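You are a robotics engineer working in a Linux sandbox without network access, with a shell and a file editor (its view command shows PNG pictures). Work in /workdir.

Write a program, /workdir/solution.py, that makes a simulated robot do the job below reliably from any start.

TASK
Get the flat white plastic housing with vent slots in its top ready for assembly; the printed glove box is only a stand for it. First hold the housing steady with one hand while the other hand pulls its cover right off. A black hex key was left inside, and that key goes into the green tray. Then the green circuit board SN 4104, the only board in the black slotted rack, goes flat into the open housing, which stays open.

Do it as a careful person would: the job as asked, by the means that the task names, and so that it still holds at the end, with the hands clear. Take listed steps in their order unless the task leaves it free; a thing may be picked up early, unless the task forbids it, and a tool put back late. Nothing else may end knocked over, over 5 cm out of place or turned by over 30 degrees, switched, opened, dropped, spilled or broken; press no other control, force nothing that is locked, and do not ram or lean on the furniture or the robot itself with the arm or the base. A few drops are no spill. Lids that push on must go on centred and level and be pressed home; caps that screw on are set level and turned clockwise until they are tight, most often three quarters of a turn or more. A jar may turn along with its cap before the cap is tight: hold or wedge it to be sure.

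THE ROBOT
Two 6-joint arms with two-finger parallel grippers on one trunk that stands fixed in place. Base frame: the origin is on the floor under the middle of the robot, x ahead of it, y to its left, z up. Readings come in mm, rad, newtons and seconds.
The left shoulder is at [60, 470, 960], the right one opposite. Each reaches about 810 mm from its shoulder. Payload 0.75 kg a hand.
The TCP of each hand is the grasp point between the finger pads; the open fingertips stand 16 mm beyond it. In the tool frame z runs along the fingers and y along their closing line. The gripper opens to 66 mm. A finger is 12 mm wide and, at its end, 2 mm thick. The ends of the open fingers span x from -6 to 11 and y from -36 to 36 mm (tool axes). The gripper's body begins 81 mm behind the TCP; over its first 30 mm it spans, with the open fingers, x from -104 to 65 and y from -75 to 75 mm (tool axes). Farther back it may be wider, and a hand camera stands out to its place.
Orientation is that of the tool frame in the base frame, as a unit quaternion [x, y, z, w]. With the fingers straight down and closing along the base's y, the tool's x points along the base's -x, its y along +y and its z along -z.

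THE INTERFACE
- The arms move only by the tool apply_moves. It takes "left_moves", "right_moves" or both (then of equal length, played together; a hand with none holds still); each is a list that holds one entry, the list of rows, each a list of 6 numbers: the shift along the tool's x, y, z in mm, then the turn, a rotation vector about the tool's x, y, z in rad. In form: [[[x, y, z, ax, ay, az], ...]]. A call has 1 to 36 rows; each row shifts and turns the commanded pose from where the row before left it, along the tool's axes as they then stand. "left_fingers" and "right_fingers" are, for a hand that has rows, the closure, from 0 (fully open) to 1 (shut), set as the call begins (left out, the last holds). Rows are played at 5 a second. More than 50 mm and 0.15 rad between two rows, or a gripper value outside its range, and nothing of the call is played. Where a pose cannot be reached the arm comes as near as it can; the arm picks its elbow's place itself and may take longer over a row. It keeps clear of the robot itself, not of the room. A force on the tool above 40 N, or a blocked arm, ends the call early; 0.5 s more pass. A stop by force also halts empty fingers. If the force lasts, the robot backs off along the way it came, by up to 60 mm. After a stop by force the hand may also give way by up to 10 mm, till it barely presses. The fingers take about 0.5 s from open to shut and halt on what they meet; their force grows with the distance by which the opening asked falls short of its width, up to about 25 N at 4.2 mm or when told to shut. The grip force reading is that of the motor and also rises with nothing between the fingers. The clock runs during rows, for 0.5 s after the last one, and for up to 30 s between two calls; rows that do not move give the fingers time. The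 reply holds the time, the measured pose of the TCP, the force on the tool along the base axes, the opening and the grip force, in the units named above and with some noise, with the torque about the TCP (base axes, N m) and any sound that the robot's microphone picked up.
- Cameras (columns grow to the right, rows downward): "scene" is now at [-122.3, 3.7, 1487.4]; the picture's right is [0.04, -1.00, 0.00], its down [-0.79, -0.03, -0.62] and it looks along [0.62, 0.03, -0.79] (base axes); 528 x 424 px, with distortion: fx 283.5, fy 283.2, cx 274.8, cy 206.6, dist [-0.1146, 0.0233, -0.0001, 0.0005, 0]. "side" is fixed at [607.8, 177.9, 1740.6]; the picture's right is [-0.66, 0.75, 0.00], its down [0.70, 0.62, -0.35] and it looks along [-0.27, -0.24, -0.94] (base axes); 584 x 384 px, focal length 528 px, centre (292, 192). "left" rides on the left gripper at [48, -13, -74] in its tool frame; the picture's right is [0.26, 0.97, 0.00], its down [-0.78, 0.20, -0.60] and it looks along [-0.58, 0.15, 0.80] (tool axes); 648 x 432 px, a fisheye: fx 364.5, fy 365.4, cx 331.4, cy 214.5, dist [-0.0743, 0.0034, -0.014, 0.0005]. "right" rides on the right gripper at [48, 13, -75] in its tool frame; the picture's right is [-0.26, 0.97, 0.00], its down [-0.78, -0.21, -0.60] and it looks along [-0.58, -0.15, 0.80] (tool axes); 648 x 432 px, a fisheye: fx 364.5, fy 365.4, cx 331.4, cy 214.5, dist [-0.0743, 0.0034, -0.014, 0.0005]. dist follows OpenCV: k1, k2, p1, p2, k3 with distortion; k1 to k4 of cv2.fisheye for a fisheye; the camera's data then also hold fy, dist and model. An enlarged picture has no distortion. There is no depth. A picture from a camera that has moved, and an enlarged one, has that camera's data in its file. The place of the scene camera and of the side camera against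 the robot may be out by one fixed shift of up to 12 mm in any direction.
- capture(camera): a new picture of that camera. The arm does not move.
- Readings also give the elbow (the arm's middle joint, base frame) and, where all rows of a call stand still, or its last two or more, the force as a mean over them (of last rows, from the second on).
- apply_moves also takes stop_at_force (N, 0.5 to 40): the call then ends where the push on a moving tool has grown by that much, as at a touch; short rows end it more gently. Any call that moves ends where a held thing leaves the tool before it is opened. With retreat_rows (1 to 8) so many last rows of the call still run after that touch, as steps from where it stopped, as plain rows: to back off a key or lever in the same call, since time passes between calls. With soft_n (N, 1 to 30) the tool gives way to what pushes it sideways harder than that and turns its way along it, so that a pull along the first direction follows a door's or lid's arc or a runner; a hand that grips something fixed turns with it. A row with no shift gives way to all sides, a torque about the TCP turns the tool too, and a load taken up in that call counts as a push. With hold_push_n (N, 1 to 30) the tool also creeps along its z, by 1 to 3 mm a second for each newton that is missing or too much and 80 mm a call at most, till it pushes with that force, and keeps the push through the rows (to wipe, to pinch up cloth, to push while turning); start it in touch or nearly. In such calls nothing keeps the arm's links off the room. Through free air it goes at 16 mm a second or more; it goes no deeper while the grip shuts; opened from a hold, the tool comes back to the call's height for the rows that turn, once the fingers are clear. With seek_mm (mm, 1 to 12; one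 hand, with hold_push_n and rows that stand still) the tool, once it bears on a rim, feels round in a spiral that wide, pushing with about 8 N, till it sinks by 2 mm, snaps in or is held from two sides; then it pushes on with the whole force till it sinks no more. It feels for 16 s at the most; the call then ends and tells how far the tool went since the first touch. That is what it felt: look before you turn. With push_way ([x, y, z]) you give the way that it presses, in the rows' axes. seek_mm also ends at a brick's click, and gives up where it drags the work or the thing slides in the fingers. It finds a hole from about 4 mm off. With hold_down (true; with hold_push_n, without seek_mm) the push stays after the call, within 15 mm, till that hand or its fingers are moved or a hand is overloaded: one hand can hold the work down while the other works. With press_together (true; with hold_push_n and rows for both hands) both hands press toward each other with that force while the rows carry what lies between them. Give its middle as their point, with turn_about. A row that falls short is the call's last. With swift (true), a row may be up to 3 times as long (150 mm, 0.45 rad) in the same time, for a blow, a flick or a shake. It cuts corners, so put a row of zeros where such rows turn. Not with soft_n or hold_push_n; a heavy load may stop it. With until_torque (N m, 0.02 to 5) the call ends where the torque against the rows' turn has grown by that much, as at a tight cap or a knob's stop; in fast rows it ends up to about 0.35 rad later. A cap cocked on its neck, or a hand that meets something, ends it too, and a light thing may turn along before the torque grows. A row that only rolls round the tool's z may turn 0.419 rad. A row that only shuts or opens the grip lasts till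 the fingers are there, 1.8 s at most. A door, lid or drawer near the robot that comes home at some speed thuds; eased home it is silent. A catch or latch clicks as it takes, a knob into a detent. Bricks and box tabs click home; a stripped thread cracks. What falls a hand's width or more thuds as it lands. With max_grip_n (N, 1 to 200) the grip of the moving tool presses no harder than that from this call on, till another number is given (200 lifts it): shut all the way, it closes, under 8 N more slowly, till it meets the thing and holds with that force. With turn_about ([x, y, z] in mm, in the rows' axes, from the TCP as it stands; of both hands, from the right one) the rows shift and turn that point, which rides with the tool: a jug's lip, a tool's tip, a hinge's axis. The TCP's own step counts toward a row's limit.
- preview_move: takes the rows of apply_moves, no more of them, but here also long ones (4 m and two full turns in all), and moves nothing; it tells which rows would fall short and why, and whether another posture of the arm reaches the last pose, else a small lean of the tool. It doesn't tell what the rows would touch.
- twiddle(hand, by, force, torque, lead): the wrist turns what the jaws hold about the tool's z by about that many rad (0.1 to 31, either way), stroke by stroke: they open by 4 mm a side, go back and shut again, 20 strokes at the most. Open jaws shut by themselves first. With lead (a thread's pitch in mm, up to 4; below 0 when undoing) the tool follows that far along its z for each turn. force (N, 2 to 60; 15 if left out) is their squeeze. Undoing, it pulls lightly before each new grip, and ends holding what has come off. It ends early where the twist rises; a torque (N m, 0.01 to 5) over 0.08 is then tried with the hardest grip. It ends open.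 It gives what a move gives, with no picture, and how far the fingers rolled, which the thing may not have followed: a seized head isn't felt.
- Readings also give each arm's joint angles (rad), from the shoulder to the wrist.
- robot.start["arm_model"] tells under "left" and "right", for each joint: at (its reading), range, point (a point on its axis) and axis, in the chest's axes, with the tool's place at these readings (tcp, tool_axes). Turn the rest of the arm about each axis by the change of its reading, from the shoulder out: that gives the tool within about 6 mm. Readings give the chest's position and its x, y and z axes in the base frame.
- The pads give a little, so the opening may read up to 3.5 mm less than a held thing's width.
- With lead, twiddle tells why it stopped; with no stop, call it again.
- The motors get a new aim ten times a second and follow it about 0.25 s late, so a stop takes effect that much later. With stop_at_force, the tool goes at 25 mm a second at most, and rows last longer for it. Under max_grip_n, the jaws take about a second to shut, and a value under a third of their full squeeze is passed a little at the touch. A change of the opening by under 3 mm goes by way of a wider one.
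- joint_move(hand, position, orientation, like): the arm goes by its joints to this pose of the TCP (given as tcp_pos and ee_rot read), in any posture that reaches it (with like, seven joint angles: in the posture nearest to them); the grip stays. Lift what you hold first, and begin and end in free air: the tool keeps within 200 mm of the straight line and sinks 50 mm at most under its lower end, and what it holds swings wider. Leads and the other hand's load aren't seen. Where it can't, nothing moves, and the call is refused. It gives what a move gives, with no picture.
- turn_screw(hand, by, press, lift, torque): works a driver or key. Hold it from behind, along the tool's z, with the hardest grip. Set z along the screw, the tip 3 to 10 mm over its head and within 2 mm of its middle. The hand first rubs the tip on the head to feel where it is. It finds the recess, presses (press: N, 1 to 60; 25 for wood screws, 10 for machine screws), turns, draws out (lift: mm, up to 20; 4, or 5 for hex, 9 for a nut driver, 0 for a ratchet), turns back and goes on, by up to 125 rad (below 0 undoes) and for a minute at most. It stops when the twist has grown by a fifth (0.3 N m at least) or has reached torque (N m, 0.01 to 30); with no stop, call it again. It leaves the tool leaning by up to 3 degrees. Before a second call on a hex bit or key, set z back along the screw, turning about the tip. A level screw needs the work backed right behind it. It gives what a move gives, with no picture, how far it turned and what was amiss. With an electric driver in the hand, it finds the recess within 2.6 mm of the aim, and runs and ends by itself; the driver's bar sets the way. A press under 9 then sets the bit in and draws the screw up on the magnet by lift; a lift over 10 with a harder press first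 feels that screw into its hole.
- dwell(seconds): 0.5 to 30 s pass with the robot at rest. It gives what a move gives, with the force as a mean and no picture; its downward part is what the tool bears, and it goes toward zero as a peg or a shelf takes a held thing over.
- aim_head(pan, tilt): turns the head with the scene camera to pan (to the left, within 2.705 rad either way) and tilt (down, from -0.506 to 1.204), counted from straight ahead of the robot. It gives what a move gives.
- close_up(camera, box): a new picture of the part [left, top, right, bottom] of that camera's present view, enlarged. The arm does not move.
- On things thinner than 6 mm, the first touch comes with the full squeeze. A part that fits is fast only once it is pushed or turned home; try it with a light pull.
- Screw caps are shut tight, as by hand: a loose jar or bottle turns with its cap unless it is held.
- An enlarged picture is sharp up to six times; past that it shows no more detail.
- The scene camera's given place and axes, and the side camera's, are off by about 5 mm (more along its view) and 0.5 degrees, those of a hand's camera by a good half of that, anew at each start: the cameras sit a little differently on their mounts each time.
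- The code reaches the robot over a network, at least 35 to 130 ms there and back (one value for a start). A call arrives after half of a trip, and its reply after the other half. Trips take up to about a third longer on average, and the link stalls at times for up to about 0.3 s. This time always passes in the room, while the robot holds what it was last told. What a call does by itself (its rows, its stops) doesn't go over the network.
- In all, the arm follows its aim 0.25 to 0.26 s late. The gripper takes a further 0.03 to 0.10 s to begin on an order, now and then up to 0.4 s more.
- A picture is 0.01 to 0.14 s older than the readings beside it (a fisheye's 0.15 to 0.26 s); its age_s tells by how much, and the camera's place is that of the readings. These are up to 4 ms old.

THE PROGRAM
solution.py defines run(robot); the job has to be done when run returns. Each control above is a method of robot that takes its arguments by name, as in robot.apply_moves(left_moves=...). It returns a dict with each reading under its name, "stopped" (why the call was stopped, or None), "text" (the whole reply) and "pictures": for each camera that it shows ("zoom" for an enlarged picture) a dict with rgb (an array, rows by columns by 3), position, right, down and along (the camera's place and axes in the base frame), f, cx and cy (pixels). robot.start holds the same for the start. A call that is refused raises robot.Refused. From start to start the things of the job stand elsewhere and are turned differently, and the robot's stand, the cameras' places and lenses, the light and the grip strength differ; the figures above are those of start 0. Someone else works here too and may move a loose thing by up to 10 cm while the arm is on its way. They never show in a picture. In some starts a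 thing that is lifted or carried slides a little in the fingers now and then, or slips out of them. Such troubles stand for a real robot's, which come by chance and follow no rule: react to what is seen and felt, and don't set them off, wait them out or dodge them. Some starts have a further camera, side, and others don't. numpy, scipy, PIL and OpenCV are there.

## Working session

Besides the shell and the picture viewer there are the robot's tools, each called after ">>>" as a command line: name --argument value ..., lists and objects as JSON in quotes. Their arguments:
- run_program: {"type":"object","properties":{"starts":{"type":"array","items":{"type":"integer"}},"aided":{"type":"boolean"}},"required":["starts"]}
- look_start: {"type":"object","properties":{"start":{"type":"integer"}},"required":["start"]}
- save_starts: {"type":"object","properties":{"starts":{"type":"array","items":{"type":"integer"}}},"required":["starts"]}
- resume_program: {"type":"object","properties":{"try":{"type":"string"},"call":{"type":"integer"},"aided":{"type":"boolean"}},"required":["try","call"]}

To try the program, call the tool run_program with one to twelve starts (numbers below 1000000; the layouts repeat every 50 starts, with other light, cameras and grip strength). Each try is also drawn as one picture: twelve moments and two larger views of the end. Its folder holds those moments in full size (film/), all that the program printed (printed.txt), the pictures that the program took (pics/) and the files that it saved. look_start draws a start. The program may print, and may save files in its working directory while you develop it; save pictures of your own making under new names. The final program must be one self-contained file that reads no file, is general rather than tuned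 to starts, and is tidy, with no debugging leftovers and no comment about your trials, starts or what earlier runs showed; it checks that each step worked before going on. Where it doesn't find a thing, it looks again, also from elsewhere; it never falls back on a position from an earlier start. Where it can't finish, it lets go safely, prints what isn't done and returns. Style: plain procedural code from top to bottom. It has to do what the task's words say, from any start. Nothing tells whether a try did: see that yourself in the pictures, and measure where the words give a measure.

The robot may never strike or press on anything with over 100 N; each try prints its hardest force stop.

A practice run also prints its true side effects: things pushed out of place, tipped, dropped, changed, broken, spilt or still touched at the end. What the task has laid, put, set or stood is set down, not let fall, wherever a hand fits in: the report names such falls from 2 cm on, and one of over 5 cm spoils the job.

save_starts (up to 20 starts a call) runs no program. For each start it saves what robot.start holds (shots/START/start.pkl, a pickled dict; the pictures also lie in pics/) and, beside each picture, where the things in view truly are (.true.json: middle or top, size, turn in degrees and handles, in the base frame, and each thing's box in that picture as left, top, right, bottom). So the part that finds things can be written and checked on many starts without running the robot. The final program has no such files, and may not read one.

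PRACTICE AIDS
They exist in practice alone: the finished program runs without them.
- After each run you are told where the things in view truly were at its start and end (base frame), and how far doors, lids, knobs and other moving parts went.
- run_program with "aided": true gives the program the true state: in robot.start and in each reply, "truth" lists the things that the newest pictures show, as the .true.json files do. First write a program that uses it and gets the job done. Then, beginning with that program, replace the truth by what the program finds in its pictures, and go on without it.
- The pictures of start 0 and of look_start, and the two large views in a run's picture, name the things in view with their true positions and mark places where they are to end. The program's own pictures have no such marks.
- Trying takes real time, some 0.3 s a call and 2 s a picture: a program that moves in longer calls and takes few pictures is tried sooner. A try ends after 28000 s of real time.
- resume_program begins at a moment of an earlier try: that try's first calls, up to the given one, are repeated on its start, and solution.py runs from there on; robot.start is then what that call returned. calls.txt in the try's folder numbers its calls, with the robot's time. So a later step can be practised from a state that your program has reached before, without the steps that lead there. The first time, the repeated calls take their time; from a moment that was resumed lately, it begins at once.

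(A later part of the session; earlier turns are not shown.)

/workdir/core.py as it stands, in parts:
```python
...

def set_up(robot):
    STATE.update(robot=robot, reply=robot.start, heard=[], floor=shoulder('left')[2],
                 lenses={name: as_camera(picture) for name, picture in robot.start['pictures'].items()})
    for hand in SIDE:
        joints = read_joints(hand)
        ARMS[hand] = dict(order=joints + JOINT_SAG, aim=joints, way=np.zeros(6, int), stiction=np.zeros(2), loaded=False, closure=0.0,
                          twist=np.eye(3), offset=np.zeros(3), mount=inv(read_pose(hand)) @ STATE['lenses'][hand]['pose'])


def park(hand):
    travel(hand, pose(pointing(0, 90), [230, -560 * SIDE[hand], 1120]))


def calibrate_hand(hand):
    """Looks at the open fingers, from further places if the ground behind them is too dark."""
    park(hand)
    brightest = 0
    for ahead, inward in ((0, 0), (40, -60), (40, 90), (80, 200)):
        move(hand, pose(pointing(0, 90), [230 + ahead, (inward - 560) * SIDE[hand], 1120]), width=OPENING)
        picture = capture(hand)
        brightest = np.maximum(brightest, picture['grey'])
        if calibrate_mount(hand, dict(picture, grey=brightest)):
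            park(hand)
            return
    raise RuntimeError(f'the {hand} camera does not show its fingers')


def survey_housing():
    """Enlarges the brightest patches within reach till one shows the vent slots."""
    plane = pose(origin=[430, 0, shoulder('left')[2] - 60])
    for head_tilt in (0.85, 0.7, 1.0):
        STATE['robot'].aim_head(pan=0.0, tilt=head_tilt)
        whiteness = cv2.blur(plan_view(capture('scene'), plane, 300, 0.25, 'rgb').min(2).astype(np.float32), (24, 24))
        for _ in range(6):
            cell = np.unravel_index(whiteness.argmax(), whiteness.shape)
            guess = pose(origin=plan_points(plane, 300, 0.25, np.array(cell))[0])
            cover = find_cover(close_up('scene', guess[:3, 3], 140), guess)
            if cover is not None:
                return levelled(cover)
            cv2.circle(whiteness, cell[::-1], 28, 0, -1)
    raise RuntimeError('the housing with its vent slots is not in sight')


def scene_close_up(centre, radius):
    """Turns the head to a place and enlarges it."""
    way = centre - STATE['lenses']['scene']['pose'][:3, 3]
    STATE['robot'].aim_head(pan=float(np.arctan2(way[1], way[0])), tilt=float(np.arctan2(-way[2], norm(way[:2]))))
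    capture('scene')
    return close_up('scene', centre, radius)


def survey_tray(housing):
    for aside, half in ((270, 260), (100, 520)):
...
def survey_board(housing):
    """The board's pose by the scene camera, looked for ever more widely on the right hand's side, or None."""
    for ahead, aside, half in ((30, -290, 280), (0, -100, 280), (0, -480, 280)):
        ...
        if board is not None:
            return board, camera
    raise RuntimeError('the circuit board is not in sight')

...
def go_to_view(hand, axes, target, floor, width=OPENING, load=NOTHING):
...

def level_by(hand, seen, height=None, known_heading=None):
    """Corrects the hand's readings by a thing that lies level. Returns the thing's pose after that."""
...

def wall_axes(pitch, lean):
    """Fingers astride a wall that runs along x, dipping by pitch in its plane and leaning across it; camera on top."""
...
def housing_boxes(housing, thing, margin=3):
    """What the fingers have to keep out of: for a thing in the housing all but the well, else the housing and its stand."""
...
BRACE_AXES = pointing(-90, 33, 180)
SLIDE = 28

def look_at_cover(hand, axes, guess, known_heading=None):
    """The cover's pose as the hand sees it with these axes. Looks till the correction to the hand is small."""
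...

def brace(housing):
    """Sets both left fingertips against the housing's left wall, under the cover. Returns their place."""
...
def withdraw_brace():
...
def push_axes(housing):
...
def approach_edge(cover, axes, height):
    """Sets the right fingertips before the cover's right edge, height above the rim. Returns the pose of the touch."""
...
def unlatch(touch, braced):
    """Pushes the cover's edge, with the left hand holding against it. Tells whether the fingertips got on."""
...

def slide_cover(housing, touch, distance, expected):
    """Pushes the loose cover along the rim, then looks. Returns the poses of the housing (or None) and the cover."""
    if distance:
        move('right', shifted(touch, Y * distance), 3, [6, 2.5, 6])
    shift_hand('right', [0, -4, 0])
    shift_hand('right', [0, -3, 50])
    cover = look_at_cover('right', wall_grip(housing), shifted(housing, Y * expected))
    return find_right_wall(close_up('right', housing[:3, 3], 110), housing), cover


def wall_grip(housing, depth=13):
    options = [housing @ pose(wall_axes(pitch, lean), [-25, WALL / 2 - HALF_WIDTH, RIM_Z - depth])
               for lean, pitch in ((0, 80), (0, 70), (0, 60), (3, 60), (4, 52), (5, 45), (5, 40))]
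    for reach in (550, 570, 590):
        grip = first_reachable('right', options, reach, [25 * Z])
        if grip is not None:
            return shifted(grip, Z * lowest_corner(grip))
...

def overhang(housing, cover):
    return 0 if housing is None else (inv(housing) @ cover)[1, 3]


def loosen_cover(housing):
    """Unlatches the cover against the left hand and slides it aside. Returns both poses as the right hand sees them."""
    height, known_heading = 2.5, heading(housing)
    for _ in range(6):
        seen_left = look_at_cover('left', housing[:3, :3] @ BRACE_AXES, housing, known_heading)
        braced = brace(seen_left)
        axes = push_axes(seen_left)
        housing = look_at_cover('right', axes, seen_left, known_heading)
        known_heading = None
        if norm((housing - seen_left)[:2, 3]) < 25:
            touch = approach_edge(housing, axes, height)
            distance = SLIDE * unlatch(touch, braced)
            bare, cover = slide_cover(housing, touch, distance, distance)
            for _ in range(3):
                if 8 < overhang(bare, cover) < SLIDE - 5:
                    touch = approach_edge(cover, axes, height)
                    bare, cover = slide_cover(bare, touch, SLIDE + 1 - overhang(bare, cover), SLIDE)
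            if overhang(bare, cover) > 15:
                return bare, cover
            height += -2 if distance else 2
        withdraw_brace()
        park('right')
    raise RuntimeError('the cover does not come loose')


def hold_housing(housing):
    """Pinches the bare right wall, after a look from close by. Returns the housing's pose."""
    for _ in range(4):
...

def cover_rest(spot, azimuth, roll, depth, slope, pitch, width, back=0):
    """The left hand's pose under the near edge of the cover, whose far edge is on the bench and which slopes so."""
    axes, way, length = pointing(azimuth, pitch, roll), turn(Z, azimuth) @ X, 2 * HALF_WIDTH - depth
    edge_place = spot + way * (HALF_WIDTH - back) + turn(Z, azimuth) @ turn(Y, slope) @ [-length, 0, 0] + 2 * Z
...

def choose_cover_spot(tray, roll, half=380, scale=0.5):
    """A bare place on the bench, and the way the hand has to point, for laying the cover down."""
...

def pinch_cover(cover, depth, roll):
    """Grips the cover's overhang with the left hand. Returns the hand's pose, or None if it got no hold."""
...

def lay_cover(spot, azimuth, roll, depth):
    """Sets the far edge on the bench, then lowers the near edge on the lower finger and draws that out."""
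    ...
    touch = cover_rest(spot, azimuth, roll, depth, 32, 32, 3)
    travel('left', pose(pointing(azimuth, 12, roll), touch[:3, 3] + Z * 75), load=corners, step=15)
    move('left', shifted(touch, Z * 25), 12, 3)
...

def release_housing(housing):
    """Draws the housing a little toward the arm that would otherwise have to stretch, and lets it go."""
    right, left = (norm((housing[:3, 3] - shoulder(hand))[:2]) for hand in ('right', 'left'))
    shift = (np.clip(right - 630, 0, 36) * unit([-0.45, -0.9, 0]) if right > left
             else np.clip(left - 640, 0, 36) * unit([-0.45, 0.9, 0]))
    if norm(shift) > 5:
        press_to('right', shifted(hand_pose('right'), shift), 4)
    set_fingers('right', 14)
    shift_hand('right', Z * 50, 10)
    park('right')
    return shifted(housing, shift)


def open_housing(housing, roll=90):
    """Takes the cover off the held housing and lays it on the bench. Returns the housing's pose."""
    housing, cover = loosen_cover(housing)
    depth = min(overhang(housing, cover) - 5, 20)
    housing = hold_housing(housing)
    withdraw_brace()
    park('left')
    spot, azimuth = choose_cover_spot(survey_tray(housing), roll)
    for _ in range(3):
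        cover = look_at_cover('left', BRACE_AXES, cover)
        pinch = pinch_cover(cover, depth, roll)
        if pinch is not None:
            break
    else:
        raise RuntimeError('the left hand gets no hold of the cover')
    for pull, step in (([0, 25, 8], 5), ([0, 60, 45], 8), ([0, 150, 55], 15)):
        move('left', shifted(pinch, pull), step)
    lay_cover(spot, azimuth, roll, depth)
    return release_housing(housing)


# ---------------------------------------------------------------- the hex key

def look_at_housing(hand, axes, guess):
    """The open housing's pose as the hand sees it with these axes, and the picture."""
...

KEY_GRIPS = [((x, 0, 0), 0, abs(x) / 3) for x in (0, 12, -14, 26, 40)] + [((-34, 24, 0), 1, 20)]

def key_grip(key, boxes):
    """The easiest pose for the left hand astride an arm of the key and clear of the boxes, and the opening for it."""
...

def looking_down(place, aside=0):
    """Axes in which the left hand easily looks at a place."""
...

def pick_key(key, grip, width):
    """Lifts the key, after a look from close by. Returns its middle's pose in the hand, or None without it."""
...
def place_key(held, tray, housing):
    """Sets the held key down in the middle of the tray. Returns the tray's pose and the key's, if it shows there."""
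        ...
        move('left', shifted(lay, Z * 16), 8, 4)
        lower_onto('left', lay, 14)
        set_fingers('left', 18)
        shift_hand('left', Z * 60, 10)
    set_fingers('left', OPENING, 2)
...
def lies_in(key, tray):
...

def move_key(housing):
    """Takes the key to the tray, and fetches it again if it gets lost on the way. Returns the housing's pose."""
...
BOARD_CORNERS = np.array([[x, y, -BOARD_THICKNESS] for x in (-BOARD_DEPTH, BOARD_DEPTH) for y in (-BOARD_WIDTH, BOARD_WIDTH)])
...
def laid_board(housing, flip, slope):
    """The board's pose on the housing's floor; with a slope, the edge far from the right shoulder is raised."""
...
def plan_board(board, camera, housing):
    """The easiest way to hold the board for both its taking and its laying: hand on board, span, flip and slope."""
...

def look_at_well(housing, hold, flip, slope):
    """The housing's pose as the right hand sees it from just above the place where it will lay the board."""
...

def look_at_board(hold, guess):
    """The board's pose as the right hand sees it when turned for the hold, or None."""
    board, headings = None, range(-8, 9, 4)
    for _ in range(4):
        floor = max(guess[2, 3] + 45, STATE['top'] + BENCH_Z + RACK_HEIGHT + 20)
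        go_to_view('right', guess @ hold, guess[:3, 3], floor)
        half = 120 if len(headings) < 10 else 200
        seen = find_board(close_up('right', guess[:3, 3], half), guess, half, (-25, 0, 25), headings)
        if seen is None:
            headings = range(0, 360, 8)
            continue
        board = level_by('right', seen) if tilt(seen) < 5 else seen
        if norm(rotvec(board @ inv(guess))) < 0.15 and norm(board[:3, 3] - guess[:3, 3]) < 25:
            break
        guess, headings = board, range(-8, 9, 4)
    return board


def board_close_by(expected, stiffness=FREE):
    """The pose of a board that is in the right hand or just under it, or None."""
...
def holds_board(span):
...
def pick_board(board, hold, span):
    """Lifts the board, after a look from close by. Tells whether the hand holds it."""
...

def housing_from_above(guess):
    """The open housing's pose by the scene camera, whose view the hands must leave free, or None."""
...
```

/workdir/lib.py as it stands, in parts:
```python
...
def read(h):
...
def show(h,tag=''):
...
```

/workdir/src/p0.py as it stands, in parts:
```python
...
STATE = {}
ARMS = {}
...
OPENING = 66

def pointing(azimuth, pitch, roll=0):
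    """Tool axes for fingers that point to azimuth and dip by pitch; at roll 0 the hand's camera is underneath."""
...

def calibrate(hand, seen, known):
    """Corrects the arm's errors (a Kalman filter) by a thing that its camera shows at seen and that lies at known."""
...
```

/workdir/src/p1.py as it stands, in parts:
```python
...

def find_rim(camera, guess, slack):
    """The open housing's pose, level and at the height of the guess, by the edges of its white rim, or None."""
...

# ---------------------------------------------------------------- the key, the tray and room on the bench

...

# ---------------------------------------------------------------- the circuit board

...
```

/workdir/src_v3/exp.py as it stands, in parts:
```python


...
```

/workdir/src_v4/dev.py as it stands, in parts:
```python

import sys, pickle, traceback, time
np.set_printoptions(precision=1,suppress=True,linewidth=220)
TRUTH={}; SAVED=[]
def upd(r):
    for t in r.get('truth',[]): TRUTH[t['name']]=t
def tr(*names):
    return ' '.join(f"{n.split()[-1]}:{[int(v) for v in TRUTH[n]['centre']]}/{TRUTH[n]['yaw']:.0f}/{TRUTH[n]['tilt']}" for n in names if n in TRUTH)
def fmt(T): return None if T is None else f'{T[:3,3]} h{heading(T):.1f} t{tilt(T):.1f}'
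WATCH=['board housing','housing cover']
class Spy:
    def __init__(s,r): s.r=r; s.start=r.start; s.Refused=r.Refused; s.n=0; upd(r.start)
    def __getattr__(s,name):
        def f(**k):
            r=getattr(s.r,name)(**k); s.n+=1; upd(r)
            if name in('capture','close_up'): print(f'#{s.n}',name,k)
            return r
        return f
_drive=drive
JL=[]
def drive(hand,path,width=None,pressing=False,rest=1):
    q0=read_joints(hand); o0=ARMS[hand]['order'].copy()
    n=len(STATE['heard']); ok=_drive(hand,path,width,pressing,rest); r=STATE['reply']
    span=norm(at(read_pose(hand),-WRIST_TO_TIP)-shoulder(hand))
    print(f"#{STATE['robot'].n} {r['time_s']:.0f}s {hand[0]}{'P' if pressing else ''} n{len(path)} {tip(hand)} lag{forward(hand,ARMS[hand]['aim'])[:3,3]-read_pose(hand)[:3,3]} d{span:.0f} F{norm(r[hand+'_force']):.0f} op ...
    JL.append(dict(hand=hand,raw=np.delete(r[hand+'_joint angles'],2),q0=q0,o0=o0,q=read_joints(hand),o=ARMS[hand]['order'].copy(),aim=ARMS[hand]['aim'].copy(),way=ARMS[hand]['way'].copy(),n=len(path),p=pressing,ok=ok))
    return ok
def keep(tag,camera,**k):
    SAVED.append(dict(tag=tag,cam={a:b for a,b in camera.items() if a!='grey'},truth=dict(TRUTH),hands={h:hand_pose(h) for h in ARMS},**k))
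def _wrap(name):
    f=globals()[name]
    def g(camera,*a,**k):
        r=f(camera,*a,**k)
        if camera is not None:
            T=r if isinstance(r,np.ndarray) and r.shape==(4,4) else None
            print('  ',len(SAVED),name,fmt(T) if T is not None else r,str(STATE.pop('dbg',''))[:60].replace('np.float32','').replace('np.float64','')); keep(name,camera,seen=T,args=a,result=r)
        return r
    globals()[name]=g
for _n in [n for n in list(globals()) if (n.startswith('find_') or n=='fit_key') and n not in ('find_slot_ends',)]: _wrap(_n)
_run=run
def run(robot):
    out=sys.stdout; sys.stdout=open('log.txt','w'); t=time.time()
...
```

```bash
cd /workdir; python3 - <<'E'
s=open('src/p1.py').read()
a=s.index('def find_rim('); b=s.index('# ---------------------------------------------------------------- the key, the tray')
s=s[:a]+'''def match_rim(camera, guess, slack):
    """Where in the plane of the guess the picture's edges match the white rim best: score and pose."""
    view = plan_view(camera, shifted(guess, Z * RIM_Z), slack + 100, 1)
    white = np.percentile(view, 98)
    slopes = np.dstack(np.gradient(cv2.GaussianBlur(np.maximum(view, 0.8 * white), (0, 0), 0.9)))
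    matches = []
    for angle in np.arange(-12, 12.1, 1.5) if slack > 20 else (-1.5, 0, 1.5):
        scores = 0
        for point, _, bright in RIM_EDGES.reshape(-1, 3, 3) @ turn(Z, angle).T:
            row, column = (point[:2] + 100).astype(int)
            steps = slopes[row:row + 2 * slack + 1, column:column + 2 * slack + 1] @ bright[:2]
            scores = scores + np.clip(steps, -3, 3) + steps * (1.5 if abs(bright[0] * bright[1]) > 0.25 else 0.3)
        shift = np.subtract(np.unravel_index(scores.argmax(), scores.shape), slack)
        matches.append((scores.max() / len(RIM_EDGES), guess @ pose(turn(Z, angle), [*shift, 0])))
    return max(matches, key=lambda match: match[0])


def find_rim(camera, guess):
    """A score and the open housing's pose, level and at the height of the guess."""
    score, housing = match_rim(camera, guess, 110)
    return score, fit_edges(camera, housing, RIM_EDGES, (1.5, 1.2, 1), ON_THE_LEVEL)[0]


def find_rim_close_by(camera, guess):
    """The open housing's full pose within 15 mm of the guess, or None where its rim doesn't show clearly."""
    if camera is None:
        return None
    fits = [fit_edges(camera, match_rim(camera, shifted(guess, Z * rise), 15)[1], RIM_EDGES, (2, 1.5, 1))
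            for rise in range(-9, 10, 3)]
    scores = [share * contrast(camera, housing, RIM_EDGES, np.zeros((1, 3)), 25)[0] for housing, share in fits]
    STATE['dbg'] = round(float(max(scores)), 1)
    return fits[np.argmax(scores)][0] if max(scores) > 7 else None


'''+s[b:]
open('src/p1.py','w').write(s)

s=open('src/p3.py').read()
a=s.index('def set_up('); b=s.index('def park(')
s=s[:a]+'''def set_up(robot):
    STATE.update(robot=robot, reply=robot.start, heard=[], floor=shoulder('left')[2], cover=None,
                 lenses={name: as_camera(picture) for name, picture in robot.start['pictures'].items()})
    for hand in SIDE:
        joints = read_joints(hand)
        ARMS[hand] = dict(order=joints + JOINT_SAG, aim=joints, way=np.zeros(6, int), stiction=np.zeros(2),
                          loaded=False, closure=0.0, mount=inv(read_pose(hand)) @ STATE['lenses'][hand]['pose'])
        forget_errors(hand)


'''+s[b:]
a=s.index('def park('); b=s.index('def survey_tray(')
s=s[:a]+'''def park(hand):
    home = pose(pointing(0, 90), [230, -560 * SIDE[hand], 1120])
    if norm(tip(hand) - home[:3, 3]) > 30:
        travel(hand, home)


def check_cameras():
    """Each hand's camera looks at its open fingers, from further places if the ground behind them is too dark."""
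    for hand in SIDE:
        park(hand)
        brightest = 0
        for ahead, inward in ((0, 0), (40, -60), (40, 90), (80, 200)):
            move(hand, pose(pointing(0, 90), [230 + ahead, (inward - 560) * SIDE[hand], 1120]), width=OPENING)
            picture = capture(hand)
            brightest = np.maximum(brightest, picture['grey'])
            if calibrate_mount(hand, dict(picture, grey=brightest)):
                break
        park(hand)
    return True


def scene_close_up(centre, radius):
    """Turns the head to a place and enlarges it."""
    way = centre - STATE['lenses']['scene']['pose'][:3, 3]
    STATE['robot'].aim_head(pan=float(np.arctan2(way[1], way[0])), tilt=float(np.arctan2(-way[2], norm(way[:2]))))
    capture('scene')
    return close_up('scene', centre, radius)


def survey_shut_housing():
    """Enlarges the brightest patches within reach till one shows the vent slots. Returns the housing's pose."""
    plane = pose(origin=[430, 0, shoulder('left')[2] - 60])
    for head_tilt in (0.85, 0.7, 1.0, 0.85):
        STATE['robot'].aim_head(pan=0.0, tilt=head_tilt)
        whiteness = cv2.blur(plan_view(capture('scene'), plane, 300, 0.25, 'rgb').min(2).astype(np.float32), (24, 24))
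        whiteness -= 0.3 * norm(np.indices(whiteness.shape) - len(whiteness) / 2, axis=0)
        for _ in range(6):
            cell = np.unravel_index(whiteness.argmax(), whiteness.shape)
            guess = pose(origin=plan_points(plane, 300, 0.25, np.array(cell))[0])
            cover = find_cover(scene_close_up(guess[:3, 3], 140), guess)
            if cover is not None:
                camera = scene_close_up(cover[:3, 3], 110)
                closer = find_cover(camera, levelled(cover))
                cover = cover if closer is None else closer
                STATE.update(top=STATE.get('top', cover[2, 3]), floor=STATE.get('top', cover[2, 3]) + 35)
                sight = (cover - camera['pose'])[:3, 3]
                return shifted(levelled(cover), sight * (STATE['top'] - cover[2, 3]) / sight[2])
            cv2.circle(whiteness, cell[::-1], 28, 0, -1)
    raise RuntimeError('the housing with its vent slots is not in sight')


def survey_open_housing():
    """The open housing's pose by the scene camera, whose view the hands must leave free."""
    guess, found = STATE['housing'], []
    for ahead in (0, -30, 30):
        found.append(find_rim(scene_close_up(at(guess, [ahead, 0, 0]), 180), guess))
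        score, housing = max(found, key=lambda result: result[0])
        if score > 3.5:
            break
    if score < 1:
        raise RuntimeError('the open housing is not in sight')
    STATE['housing'] = housing
    return housing


'''+s[b:]
a=s.index('def level_by('); b=s.index('def wall_axes(')
s=s[:a]+s[b:]
s=s.replace('''"""The board's pose by the scene camera, looked for ever more widely on the right hand's side, or None."""''','''"""The board's pose by the scene camera, looked for ever more widely on the right hand's side, and the picture."""''')
s=s.replace("            return board, camera\n","            return levelled(board) if tilt(board) < 5 else board, camera\n")
open('src/p3.py','w').write(s)

s=open('src/p0.py').read()
s=s.replace('''def calibrate(hand, seen, known):''','''def forget_errors(hand):
    ARMS[hand].update(errors=np.zeros(9), doubt=np.diag(ERROR_DOUBT ** 2))


def calibrate(hand, seen, known):''')
open('src/p0.py','w').write(s)

s=open('src/p4.py').read()
def sub(s,start,end,new):
    a=s.index(start); b=s.index(end,a) if end else len(s)
    return s[:a]+new+s[b:]
s=sub(s,'def look_at_cover(','def brace(','''def look_at_cover(hand, axes, guess):
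    """The cover's pose as the hand sees it with these axes, or None."""
    radius = 110
    for _ in range(4):
        go_to_view(hand, axes, at(guess, [10, 0, 0]), STATE['top'] + 45)
        seen = find_cover(close_up(hand, guess[:3, 3], radius), guess, radius + 30)
        if seen is not None and radius == 110 and norm((seen - guess)[:2, 3]) < 35:
            return seen
        guess, radius = (guess, 220) if seen is None else (pose(guess, [*seen[:2, 3], STATE['top']]), 110)
    return None


def sight_shut_housing(hand, axes, housing):
    """Calibrates the arm on the shut housing, whose place the scene camera tells. Returns the housing's pose."""
    forget_errors(hand)
    for limit in (30, 60, 60):
        seen = look_at_cover(hand, axes, housing)
        if seen is not None and norm((seen - housing)[:2, 3]) < limit:
            calibrate(hand, seen, housing)
            return housing
        park(hand)
        housing = survey_shut_housing()
    raise RuntimeError(f'the {hand} camera does not find the cover')


''')
s=sub(s,'def slide_cover(','def wall_grip(','''def slide_cover(housing, touch, distance, expected):
    """Pushes the loose cover along the rim, then looks. Returns the poses of the housing and the cover."""
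    if distance:
        move('right', shifted(touch, Y * distance), 3, [6, 2.5, 6])
    shift_hand('right', [0, -4, 0])
    shift_hand('right', [0, -3, 50])
    cover = look_at_cover('right', wall_grip(housing), shifted(housing, Y * expected))
    if cover is None:
        raise RuntimeError('the right camera does not find the cover')
    bare = find_right_wall(close_up('right', housing[:3, 3], 110), housing)
    if bare is None:
        bare = housing if any('pop' in sound for sound in STATE['heard']) else cover
    return bare, cover


''')
s=sub(s,'def overhang(','def hold_housing(','''def overhang(housing, cover):
    return (inv(housing) @ cover)[1, 3]


def loosen_cover():
    """Unlatches the cover against the left hand and slides it aside. Notes where it and the housing then lie."""
    height = 2.5
    for _ in range(6):
        housing = survey_shut_housing()
        home = sight_shut_housing('left', housing[:3, :3] @ BRACE_AXES, housing)
        braced, axes = brace(home), push_axes(home)
        housing = sight_shut_housing('right', axes, survey_shut_housing())
        if norm((housing - home)[:2, 3]) < 10:
            STATE.setdefault('home', home)
            touch = approach_edge(housing, axes, height)
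            distance = SLIDE * unlatch(touch, braced)
            housing, cover = slide_cover(housing, touch, distance, distance)
            for _ in range(3):
                if 8 < overhang(housing, cover) < SLIDE - 5:
                    touch = approach_edge(pose(cover, [*cover[:2, 3], STATE['top']]), axes, height)
                    housing, cover = slide_cover(housing, touch, SLIDE + 1 - overhang(housing, cover), SLIDE)
            if overhang(housing, cover) > 15:
                STATE.update(housing=housing, cover=cover)
                return
            height += -2 if distance else 2
        withdraw_brace()
        park('right')
    raise RuntimeError('the cover does not come loose')


''')
s=sub(s,'def pinch_cover(','def lay_cover(','''def holds_cover():
    return 2.5 < opening('left') < 9


def pull_cover(housing):
    """Pinches the cover's overhang with the left hand and pulls it off. Returns how deep it is held, or None."""
    for _ in range(4):
        cover = look_at_cover('left', BRACE_AXES, STATE['cover'])
        if cover is None or cover[2, 3] < STATE['top'] - 15 or tilt(cover) > 15:
            return None
        STATE['cover'], depth = cover, np.clip(overhang(housing, cover) - 5, 10, 20)
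        pinch = cover @ pose(pointing(-90, 8, 90), [0, HALF_WIDTH - depth, -3])
        travel('left', shifted(pinch, [0, depth + 30, 50]), width=30)
        move('left', shifted(pinch, [0, depth + 12, 0]), 12, 3)
        move('left', pinch, 6, 3)
        set_fingers('left', 0)
        for pull, step in (([0, 25, 8], 5), ([0, 60, 45], 8), ([0, 150, 55], 15)):
            if holds_cover():
                move('left', shifted(pinch, pull), step)
        if holds_cover():
            return depth
        set_fingers('left', 30)
        withdraw_brace()
    raise RuntimeError('the left hand gets no hold of the cover')


''')
s=s.replace("azimuth, roll, ","azimuth, ").replace("pointing(azimuth, pitch, roll)","pointing(azimuth, pitch, 90)").replace("pointing(azimuth, 12, roll)","pointing(azimuth, 12, 90)").replace("(tray, roll, half","(tray, half")
s=sub(s,'def release_housing(','# ---------------------------------------------------------------- the hex key','''def release_housing(housing):
    """Draws the housing a little toward the arm that would otherwise have to stretch, and lets it go."""
    home = STATE['home'][:3, 3]
    right, left = (norm((home - shoulder(hand))[:2]) for hand in ('right', 'left'))
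    wanted = (np.clip(right - 630, 0, 36) * unit([-0.45, -0.9, 0]) if right > left
              else np.clip(left - 640, 0, 36) * unit([-0.45, 0.9, 0]))
    shift = (home + wanted - housing[:3, 3]) * [1, 1, 0]
    if norm(wanted) > 8 or norm(shift) > 20:
        press_to('right', shifted(hand_pose('right'), shift), 4)
        STATE['housing'] = shifted(housing, shift)
    set_fingers('right', 14)
    shift_hand('right', Z * 50, 10)


def open_housing():
    """Takes the cover off the held housing and lays it on the bench. Tells whether the housing is open."""
    if STATE['cover'] is None:
        loosen_cover()
    housing = hold_housing(STATE['housing'])
    grip = tip('right')
    withdraw_brace()
    park('left')
    spot, azimuth = choose_cover_spot(survey_tray(housing))
    depth = pull_cover(housing)
    if depth is not None:
        lay_cover(spot, azimuth, depth)
    release_housing(shifted(housing, (tip('right') - grip) * [1, 1, 0]))
    park('left')
    park('right')
    cover = find_cover(scene_close_up(STATE['housing'][:3, 3], 140), STATE['housing'])
    return cover is None or cover[2, 3] < STATE['top'] - 15


''')
s=sub(s,'def look_at_housing(','KEY_GRIPS =','''def look_into_housing(hand, axes, housing):
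    """A picture of the open housing with the hand in these axes. Calibrates the arm on the rim, if that shows well."""
    go_to_view(hand, axes, at(housing, [0, 0, -15]), STATE['top'] + 40)
    camera = close_up(hand, housing[:3, 3], 105)
    seen = find_rim_close_by(camera, housing)
    if seen is not None:
        calibrate(hand, seen, housing)
    return placed(hand, camera)


''')
s=sub(s,'def looking_down(','def pick_key(','''def looking_down(place, aside):
    """Axes in which the left hand easily looks at a place."""
    options = [pose(pointing(aside - 90, pitch, 180), place + [0, 50, 60]) for pitch in (70, 60, 50, 40)]
    easy = first_reachable('left', options, 570)
    return options[-1] if easy is None else easy


def look_for_key(housing, tray):
    """The key's pose. It is sought in the housing, beside it and in the tray, from three sides."""
    for aside in (0, 30, -25):
        axes = looking_down(housing[:3, 3], aside)
        key = find_key(look_into_housing('left', axes, housing), shifted(housing, Z * FLOOR_Z), HALF_WIDTH - 10)
        for part in (0.5, 1):
            if key is None:
                place = (1 - part) * housing[:3, 3] + part * tray[:3, 3]
                go_to_view('left', axes, place, STATE['top'] + 20)
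                camera = close_up('left', place, 160)
                keys = (find_key(camera, pose(origin=[*place[:2], STATE['top'] + level]), 120, LEVEL)
                        for level in (BENCH_Z, STAND_Z))
                key = next((key for key in keys if key is not None), None)
        if key is not None:
            return key
    raise RuntimeError('the key is not in sight')


''')
s=s.replace('''        lower_onto('left', lay, 14)
''','''        lower_onto('left', lay, 14)
        shift_hand('left', Z)
''')
s=sub(s,'def move_key(','# ---------------------------------------------------------------- the circuit board','''def move_key():
    """Takes the key to the tray from wherever it lies. Tells whether it is there."""
    housing = survey_open_housing()
    tray = survey_tray(housing)
    key = look_for_key(housing, tray)
    if not lies_in(key, tray):
        boxes = housing_boxes(housing, key) + [(tray, *np.array([-1, 1, -1, 1]) * (TRAY_HALF + 6), 3)]
        held = pick_key(key, *key_grip(key, boxes))
        if held is not None:
            tray, key = place_key(held, tray, housing)
    return lies_in(key, tray)


''')
s=sub(s,'def look_at_well(','def board_close_by(','''def look_at_board(hold, guess):
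    """The board's pose as the right hand sees it when turned for the hold."""
    half, headings = 120, range(-8, 9, 4)
    for _ in range(4):
        floor = max(guess[2, 3] + 45, STATE['top'] + BENCH_Z + RACK_HEIGHT + 20)
        go_to_view('right', guess @ hold, guess[:3, 3], floor)
        seen = find_board(close_up('right', guess[:3, 3], half), guess, half, (-25, 0, 25), headings)
        if seen is None:
            half, headings = 200, range(0, 360, 8)
            continue
        seen = levelled(seen) if tilt(seen) < 5 else seen
        if norm(rotvec(seen @ inv(guess))) < 0.15 and norm((seen - guess)[:3, 3]) < 25:
            return seen
        guess, half, headings = seen, 120, range(-8, 9, 4)
    raise RuntimeError('the right camera does not find the board')


''')
s=sub(s,'def housing_from_above(',None,'''def lower_board(hold, span, laid):
    """Lowers the held board to the pose laid. Tells whether it got past the rim; if not, it is lifted again."""
    held = inv(hold)
    travel('right', shifted(laid @ hold, Z * 50), load=at(held, BOARD_CORNERS), step=15)
    if not holds_board(span):
        raise RuntimeError('the board has slipped out of the hand')
    seen = board_close_by(hand_pose('right') @ held)
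    target = laid @ (hold if seen is None else inv(seen) @ hand_pose('right'))
    move('right', shifted(target, Z * 34), 8, 1.2)
    press_to('right', shifted(target, Z * 16), 4)
    if lag('right')[2] > -4.5 and lower_onto('right', target, 8) < 10:
        return True
    shift_hand('right', Z * 30, 8)
    return False


def place_board(hold, span, flip, slope):
    """Sets the held board down in the housing, whose place is checked first, and lets go."""
    beside = hand_pose('right')
    for _ in range(3):
        if lower_board(hold, span, laid_board(survey_open_housing(), flip, slope)):
            set_fingers('right', span + 8)
            shift_hand('right', Z * 50, 8)
            return
        travel('right', beside, load=at(inv(hold), BOARD_CORNERS), step=15)
    raise RuntimeError("the board does not get past the housing's rim")


def board_lies_in(housing):
    """Whether the scene camera shows the board flat on the housing's floor."""
    floor = shifted(housing, Z * FLOOR_Z)
    board = find_board(scene_close_up(floor[:3, 3], 110), floor, 110, (0, 20), (-4, 0, 4, 176, 180, 184))
    if board is None:
        return False
    STATE['dbg'] = (inv(floor) @ board)[:3, 3]
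    print('board in housing', STATE.pop('dbg'), tilt(board))
    return tilt(board) < 5 and norm((board - floor)[:3, 3]) < 18


def move_board():
    """Lays the board into the housing from wherever it lies. Tells whether it lies flat there."""
    housing = survey_open_housing()
    if board_lies_in(housing):
        return True
    board, camera = survey_board(housing)
    hold, span, flip, slope = plan_board(board, camera, housing)
    look_into_housing('right', laid_board(housing, flip, slope) @ hold, housing)
    board = look_at_board(hold, board)
    if strain('right', board @ hold) == np.inf or not pick_board(board, hold, span):
        return False
    place_board(hold, span, flip, slope)
    park('right')
    return board_lies_in(survey_open_housing())


# ---------------------------------------------------------------- the job

def let_go(hand):
    """Sets down what the hand still holds, and takes the hand away."""
    if ARMS[hand]['closure'] == 1 and opening(hand) > 1.5:
        while lag(hand)[2] > -3.5 or not ARMS[hand]['loaded']:
            if tip(hand)[2] < STATE['top'] + BENCH_Z or not nudge(hand, -3 * Z):
                break
        set_fingers(hand, min(opening(hand) + 12, OPENING))
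        shift_hand(hand, Z * 50, 10)
    park(hand)


def attempt(step, *arguments):
    """Runs a step. Tells whether it worked."""
    try:
        return step(*arguments)
    except (RuntimeError, STATE['robot'].Refused) as trouble:
        print(f'Trouble: {trouble}.')
        return False


def run(robot):
    set_up(robot)
    steps = [(check_cameras, 2, 'get the hands ready'), (open_housing, 3, 'take the cover off'),
             (move_key, 6, 'put the key into the tray'), (move_board, 6, 'lay the board into the housing')]
    for index, (step, tries, _) in enumerate(steps):
        for _ in range(tries):
            done = attempt(step)
            for hand in SIDE:
                attempt(let_go, hand)
            if done:
                break
        else:
            print('Not done:', ', '.join(task for _, _, task in steps[index:]) + '.')
            return
    print('Done: the cover is off, the key is in the tray and the board lies in the housing.')
''')
open('src/p4.py','w').write(s)

open('src/exp.py','w').write('')
open('src/dev.py','w').write('''

import sys, pickle, traceback, time
np.set_printoptions(precision=1,suppress=True,linewidth=220)
TRUTH={}; SAVED=[]; SHOWN={}
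def upd(r):
    for t in r.get('truth',[]): TRUTH[t['name']]=t
SHORT={'board housing':'H','housing cover':'C','hex key':'K','circuit board':'B','pass tray':'T','board rack':'R','box of nitrile gloves':'G'}
def tr():
    out=[]
    for n,t in TRUTH.items():
        v=np.array([*t['centre'],t['yaw'],t['tilt'] or 0.],float)
        if n not in SHOWN and n not in SHORT: SHOWN[n]=v
        if n not in SHOWN or np.abs(v-SHOWN[n]).max()>1.5:
            SHOWN[n]=v; out.append(f"{SHORT.get(n,n)}{[int(a) for a in v[:3]]}/{v[3]:.0f}/{v[4]:.0f}")
    return ' '.join(out)
def fmt(T): return None if T is None else f'{T[:3,3]} h{heading(T):.1f} t{tilt(T):.1f}'
class Spy:
    def __init__(s,r): s.r=r; s.start=r.start; s.Refused=r.Refused; s.n=0; upd(r.start)
    def __getattr__(s,name):
        def f(**k):
            r=getattr(s.r,name)(**k); s.n+=1; upd(r)
            if name in('capture','close_up'): print(f'#{s.n}',name,k)
            return r
        return f
_drive=drive
JL=[]
def drive(hand,path,width=None,pressing=False,rest=1):
    q0=read_joints(hand); o0=ARMS[hand]['order'].copy()
    n=len(STATE['heard']); ok=_drive(hand,path,width,pressing,rest); r=STATE['reply']
    span=norm(at(read_pose(hand),-WRIST_TO_TIP)-shoulder(hand))
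    print(f"#{STATE['robot'].n} {r['time_s']:.0f}s {hand[0]}{'P' if pressing else ''} n{len(path)} {tip(hand).round()} lag{forward(hand,ARMS[hand]['aim'])[:3,3]-read_pose(hand)[:3,3]} d{span:.0f} F{norm(r[hand+'_force']):.0f} op{opening(hand)}".replace('. ',' ').replace('.]',']'),tr(),*STATE['heard'][n:],('STOP '+r['stopped'] if r['stopped'] else '')[:90],'REACH' if 'out of reach' in r['text'] else '')
    JL.append(dict(hand=hand,raw=np.delete(r[hand+'_joint angles'],2),q0=q0,o0=o0,q=read_joints(hand),o=ARMS[hand]['order'].copy(),aim=ARMS[hand]['aim'].copy(),way=ARMS[hand]['way'].copy(),n=len(path),p=pressing,ok=ok))
    return ok
def keep(tag,camera,**k):
    SAVED.append(dict(tag=tag,cam={a:b for a,b in camera.items() if a!='grey'},truth=dict(TRUTH),hands={h:hand_pose(h) for h in ARMS},errors={h:ARMS[h]['errors'] for h in ARMS},top=STATE.get('top'),**k))
def _wrap(name):
    f=globals()[name]
    def g(camera,*a,**k):
        r=f(camera,*a,**k)
        if camera is not None:
            T=r if isinstance(r,np.ndarray) and r.shape==(4,4) else None
            if name=='find_rim': T=r[1]; STATE['dbg']=round(float(r[0]),1)
            if name=='bench_room': keep(name,camera,args=a); return r
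            print('  ',len(SAVED),name,fmt(T) if T is not None else r,str(STATE.pop('dbg',''))[:60].replace('np.float32','').replace('np.float64',''),tr()); keep(name,camera,seen=T,args=a,result=r)
        return r
    globals()[name]=g
for _n in [n for n in list(globals()) if (n.startswith('find_') or n in('fit_key','bench_room')) and n not in ('find_slot_ends',)]: _wrap(_n)
def _note(name,show=lambda r:r):
    f=globals()[name]
    def g(*a,**k):
        if show is None: print('==',name)
        r=f(*a,**k)
        if show: print('  =',name,show(r))
        return r
    g.__name__=name
    globals()[name]=g
for _n in ('open_housing','hold_housing','pull_cover','lay_cover','move_key','pick_key','place_key','move_board','pick_board','lower_board'): _note(_n,None)
_note('calibrate_mount'); _note('plan_board',lambda r:(r[0][:3,2],*r[1:])); _note('key_grip',lambda r:(r[0][:3,2],r[1])); _note('choose_cover_spot')
_calibrate=calibrate
def calibrate(hand,seen,known):
    _calibrate(hand,seen,known); e=ARMS[hand]['errors']
    print('  = calibrate',hand,(seen-known)[:3,3],np.degrees(rotvec(seen@inv(known))),'->',np.degrees(e[:6]),e[6:])
_run=run
def run(robot):
    out=sys.stdout; sys.stdout=open('log.txt','w'); t=time.time()
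    try: _run(Spy(robot))
    except Exception: traceback.print_exc(file=sys.stdout); print(traceback.format_exc()[-150:],file=out)
    finally:
        print('real time',time.time()-t); sys.stdout.close(); sys.stdout=out; pickle.dump(SAVED,open('saved.pkl','wb')); pickle.dump(JL,open('jl.pkl','wb'))
        print(*[l.strip()[:110] for l in open('log.txt') if l.startswith(('Trouble','Not done','Done'))],sep='\\n')
''')
E
./mk.sh exp.py; python3 -m pyflakes core.py 2>/dev/null | head; grep -n "roll" src/p4.py; df -h /workdir | tail -1
```

```text
/dev/vda        252G  3.1G   79G   4% /
```

>>> run_program --starts '[0,12,81,26]' --aided true

```text
start 0: the program ran to its end; ended at 5 s after 1 calls; force stops 0; side effects: none; picture: runs/028_start0/film.png
truly, at the start (base frame, mm): board housing middle [490.0, -52.0, 880.0], turned -90.0 degrees; green pass tray top [469.0, 202.0, 804.0], turned 23.0 degrees; circuit board middle [508.0, -322.0, 868.0], turned -90.0 degrees; near housing well top [490.0, -52.0, 870.0], turned -90.0 degrees; pass tray middle [469.0, 202.0, 812.0], turned 23.0 degrees; housing cover middle [490.0, -52.0, 897.0], turned -90.0 degrees; box of nitrile gloves middle [490.0, -52.0, 833.0], turned -90.0 degrees; board rack middle [490.0, -322.0, 830.0], turned -90.0 degrees; radio module middle [682.0, 73.0, 819.0], turned -2.0 degrees; belt direction switch middle [678.0, 350.0, 886.0], turned to -25.0 degrees (shut -25.0, open 25.0); parts tray middle [682.0, -22.0, 811.0], turned -90.0 degrees
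truly, at the end (base frame, mm): board housing middle [490.0, -52.0, 880.0], turned -90.0 degrees; green pass tray top [469.0, 202.0, 804.0], turned 23.0 degrees; circuit board middle [508.0, -322.0, 868.0], turned -90.0 degrees; near housing well top [490.0, -52.0, 870.0], turned -90.0 degrees; housing cover middle [490.0, -52.0, 897.0], turned -90.0 degrees; board rack middle [490.0, -322.0, 830.0], turned -90.0 degrees; box of nitrile gloves middle [490.0, -52.0, 833.0], turned -90.0 degrees
truly, parts that move: belt direction switch turns from -25 (shut) to 25 (open) degrees: -25 at the start, -25 to -25 on the way, -25 at the end

  File "solution.py", line 1502, in tr
    v=np.array([*t['centre'],t['yaw'],t['tilt'] or 0.],float)
                 ~^^^^^^^^^^
KeyError: 'centre'

start 12: the program ran to its end; ended at 5 s after 1 calls; force stops 0; side effects: none; picture: runs/028_start12/film.png
truly, at the start (base frame, mm): board housing middle [521.0, 100.0, 880.0], turned -90.0 degrees; green pass tray top [518.0, 351.0, 804.0], turned 72.0 degrees; circuit board middle [539.0, -170.0, 868.0], turned -90.0 degrees; near housing well top [521.0, 100.0, 870.0], turned -90.0 degrees; housing cover middle [521.0, 100.0, 897.0], turned -90.0 degrees; board rack middle [521.0, -170.0, 830.0], turned -90.0 degrees; box of nitrile gloves middle [521.0, 100.0, 833.0], turned -90.0 degrees; pass tray middle [518.0, 351.0, 812.0], turned 72.0 degrees
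truly, at the end (base frame, mm): board housing middle [521.0, 100.0, 880.0], turned -90.0 degrees; green pass tray top [518.0, 351.0, 804.0], turned 72.0 degrees; circuit board middle [539.0, -170.0, 868.0], turned -90.0 degrees; near housing well top [521.0, 100.0, 870.0], turned -90.0 degrees; housing cover middle [521.0, 100.0, 897.0], turned -90.0 degrees; board rack middle [521.0, -170.0, 830.0], turned -90.0 degrees; box of nitrile gloves middle [521.0, 100.0, 833.0], turned -90.0 degrees

  File "solution.py", line 1502, in tr
    v=np.array([*t['centre'],t['yaw'],t['tilt'] or 0.],float)
                 ~^^^^^^^^^^
KeyError: 'centre'

start 81: the program ran to its end; ended at 5 s after 1 calls; force stops 0; side effects: none; picture: runs/028_start81/film.png
truly, at the start (base frame, mm): board housing middle [440.0, 10.0, 880.0], turned -90.0 degrees; green pass tray top [411.0, 267.0, 804.0], turned -155.0 degrees; circuit board middle [416.0, -263.0, 814.0], turned 0.0 degrees; near housing well top [440.0, 10.0, 870.0], turned -90.0 degrees; housing cover middle [440.0, 10.0, 897.0], turned -90.0 degrees; box of nitrile gloves middle [440.0, 10.0, 833.0], turned -90.0 degrees; board rack middle [440.0, -260.0, 830.0], turned -90.0 degrees; pass tray middle [411.0, 267.0, 812.0], turned -155.0 degrees; radio module middle [632.0, 135.0, 819.0], turned -2.0 degrees; parts tray middle [632.0, 40.0, 811.0], turned -90.0 degrees; belt direction switch middle [628.0, 350.0, 886.0], turned to -25.0 degrees (shut -25.0, open 25.0); firmware button middle [635.0, -345.0, 833.0], slid to -0.0 (shut 0.0, open 4.0); belt stop button middle [640.0, 410.0, 868.0], slid to -0.0 (shut 0.0, open 4.0)
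truly, at the end (base frame, mm): board housing middle [440.0, 10.0, 880.0], turned -90.0 degrees; green pass tray top [411.0, 267.0, 804.0], turned -155.0 degrees; circuit board middle [416.0, -263.0, 814.0], turned 0.0 degrees; near housing well top [440.0, 10.0, 870.0], turned -90.0 degrees; housing cover middle [440.0, 10.0, 897.0], turned -90.0 degrees; box of nitrile gloves middle [440.0, 10.0, 833.0], turned -90.0 degrees; board rack middle [440.0, -260.0, 830.0], turned -90.0 degrees; parts tray middle [632.0, 40.0, 811.0], turned -90.0 degrees; firmware button middle [635.0, -345.0, 833.0], slid to -0.0 (shut 0.0, open 4.0); radio module middle [632.0, 135.0, 819.0], turned -2.0 degrees
truly, parts that move: belt direction switch turns from -25 (shut) to 25 (open) degrees: -25 at the start, -25 to -25 on the way, -25 at the end; firmware button slides from 0 (shut) to 4 (open) mm: -0 at the start, -0 to -0 on the way, -0 at the end; belt stop button slides from 0 (shut) to 4 (open) mm: -0 at the start, -0 to -0 on the way, -0 at the end

  File "solution.py", line 1502, in tr
    v=np.array([*t['centre'],t['yaw'],t['tilt'] or 0.],float)
                 ~^^^^^^^^^^
KeyError: 'centre'

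start 26: the program ran to its end; ended at 5 s after 1 calls; force stops 0; side effects: none; picture: runs/028_start26/film.png
truly, at the start (base frame, mm): board housing middle [490.0, 95.0, 880.0], turned -90.0 degrees; green pass tray top [526.0, 406.0, 804.0], turned 48.0 degrees; circuit board middle [493.0, -176.0, 814.0], turned 1.0 degrees; near housing well top [490.0, 95.0, 870.0], turned -90.0 degrees; housing cover middle [490.0, 95.0, 897.0], turned -90.0 degrees; board rack middle [490.0, -175.0, 830.0], turned -90.0 degrees; box of nitrile gloves middle [490.0, 95.0, 833.0], turned -90.0 degrees; pass tray middle [526.0, 406.0, 812.0], turned 48.0 degrees; belt direction switch middle [678.0, 350.0, 886.0], turned to -25.0 degrees (shut -25.0, open 25.0); radio module middle [682.0, 220.0, 819.0], turned -2.0 degrees; parts tray middle [682.0, 125.0, 811.0], turned -90.0 degrees; belt stop button middle [690.0, 410.0, 868.0], slid to -0.0 (shut 0.0, open 4.0)
truly, at the end (base frame, mm): board housing middle [490.0, 95.0, 880.0], turned -90.0 degrees; green pass tray top [526.0, 406.0, 804.0], turned 48.0 degrees; circuit board middle [493.0, -176.0, 814.0], turned 1.0 degrees; near housing well top [490.0, 95.0, 870.0], turned -90.0 degrees; housing cover middle [490.0, 95.0, 897.0], turned -90.0 degrees; board rack middle [490.0, -175.0, 830.0], turned -90.0 degrees; box of nitrile gloves middle [490.0, 95.0, 833.0], turned -90.0 degrees; parts tray middle [682.0, 125.0, 811.0], turned -90.0 degrees
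truly, parts that move: belt direction switch turns from -25 (shut) to 25 (open) degrees: -25 at the start, -25 to -25 on the way, -25 at the end; belt stop button slides from 0 (shut) to 4 (open) mm: -0 at the start, -0 to -0 on the way, -0 at the end

  File "solution.py", line 1502, in tr
    v=np.array([*t['centre'],t['yaw'],t['tilt'] or 0.],float)
                 ~^^^^^^^^^^
KeyError: 'centre'
```

```bash
cd /workdir; python3 - <<'E'
s=open('src/dev.py').read()
s=s.replace("        v=np.array([*t['centre'],t['yaw'],t['tilt'] or 0.],float)","        if 'centre' not in t: continue\n        v=np.array([*t['centre'],t.get('yaw') or 0.,t.get('tilt') or 0.],float)")
open('src/dev.py','w').write(s)
E
./mk.sh exp.py; python3 - <<'E'
import solution,pickle,glob
from tl import truth
solution.TRUTH.update(truth(0)); print(solution.tr())
import ast,builtins
src=open('core.py').read(); tree=ast.parse(src)
names={n.id for n in ast.walk(tree) if isinstance(n,ast.Name) and isinstance(n.ctx,ast.Load)}
defd={n.id for n in ast.walk(tree) if isinstance(n,ast.Name) and isinstance(n.ctx,ast.Store)}|{n.name for n in ast.walk(tree) if isinstance(n,ast.FunctionDef)}|{a.arg for n in ast.walk(tree) if isinstance(n,ast.arguments) for a in n.args+([n.vararg] if n.vararg else [])}
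print('undefined',names-defd-set(dir(builtins))-set(dir(solution)))
top={n.name for n in tree.body if isinstance(n,ast.FunctionDef)}|{x.id for n in tree.body if isinstance(n,ast.Assign) for t in n.targets for x in ast.walk(t) if isinstance(x,ast.Name)}
print('unused',top-names)
E
```

```text
H[490, -52, 880]/-90/0 B[508, -322, 868]/-90/0 T[469, 202, 812]/23/0 C[490, -52, 897]/-90/0 G[490, -52, 833]/-90/0 R[490, -322, 830]/-90/0
undefined {'trouble'}
unused {'run'}
```

>>> run_program --starts '[0]' --aided true

```text
start 0: the program ran to its end; ended at 324 s after 194 calls; force stops 0; side effects: none; picture: runs/029_start0/film.png
truly, at the start (base frame, mm): board housing middle [490.0, -52.0, 880.0], turned -90.0 degrees; green pass tray top [469.0, 202.0, 804.0], turned 23.0 degrees; circuit board middle [508.0, -322.0, 868.0], turned -90.0 degrees; near housing well top [490.0, -52.0, 870.0], turned -90.0 degrees; pass tray middle [469.0, 202.0, 812.0], turned 23.0 degrees; housing cover middle [490.0, -52.0, 897.0], turned -90.0 degrees; box of nitrile gloves middle [490.0, -52.0, 833.0], turned -90.0 degrees; board rack middle [490.0, -322.0, 830.0], turned -90.0 degrees; radio module middle [682.0, 73.0, 819.0], turned -2.0 degrees; belt direction switch middle [678.0, 350.0, 886.0], turned to -25.0 degrees (shut -25.0, open 25.0); parts tray middle [682.0, -22.0, 811.0], turned -90.0 degrees
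truly, at the end (base frame, mm): board housing middle [475.0, -32.0, 880.0], turned -88.0 degrees; hex key middle [469.0, 199.0, 806.0], turned -97.0 degrees; green pass tray top [469.0, 202.0, 804.0], turned 23.0 degrees; circuit board middle [480.0, -32.0, 878.0], turned -88.0 degrees; near housing well top [475.0, -32.0, 870.0], turned -88.0 degrees; housing cover middle [507.0, 423.0, 803.0], turned -46.0 degrees
truly, parts that move: belt direction switch turns from -25 (shut) to 25 (open) degrees: -25 at the start, -25 to -25 on the way, -25 at the end; shuttle switch turns from -25 (shut) to 25 (open) degrees: -25 at the start, -25 to -25 on the way, -25 at the end; belt stop button slides from 0 (shut) to 4 (open) mm: -0 at the start, -0 to -0 on the way, -0 at the end; reset button slides from 0 (shut) to 4 (open) mm: -0 at the start, -0 to -0 on the way, -0 at the end; firmware button slides from 0 (shut) to 4 (open) mm: -0 at the start, -0 to -0 on the way, -0 at the end; belt start button slides from 0 (shut) to 4 (open) mm: -0 at the start, -0 to -0 on the way, -0 at the end; belt speed dial turns from 0 (shut) to 180 (open) degrees: 90 at the start, 90 to 90 on the way, 90 at the end; main switch turns from 0 (shut) to 90 (open) degrees: 90 at the start, 90 to 90 on the way, 90 at the end
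Done: the cover is off, the key is in the tray and the board lies in the housing.
```

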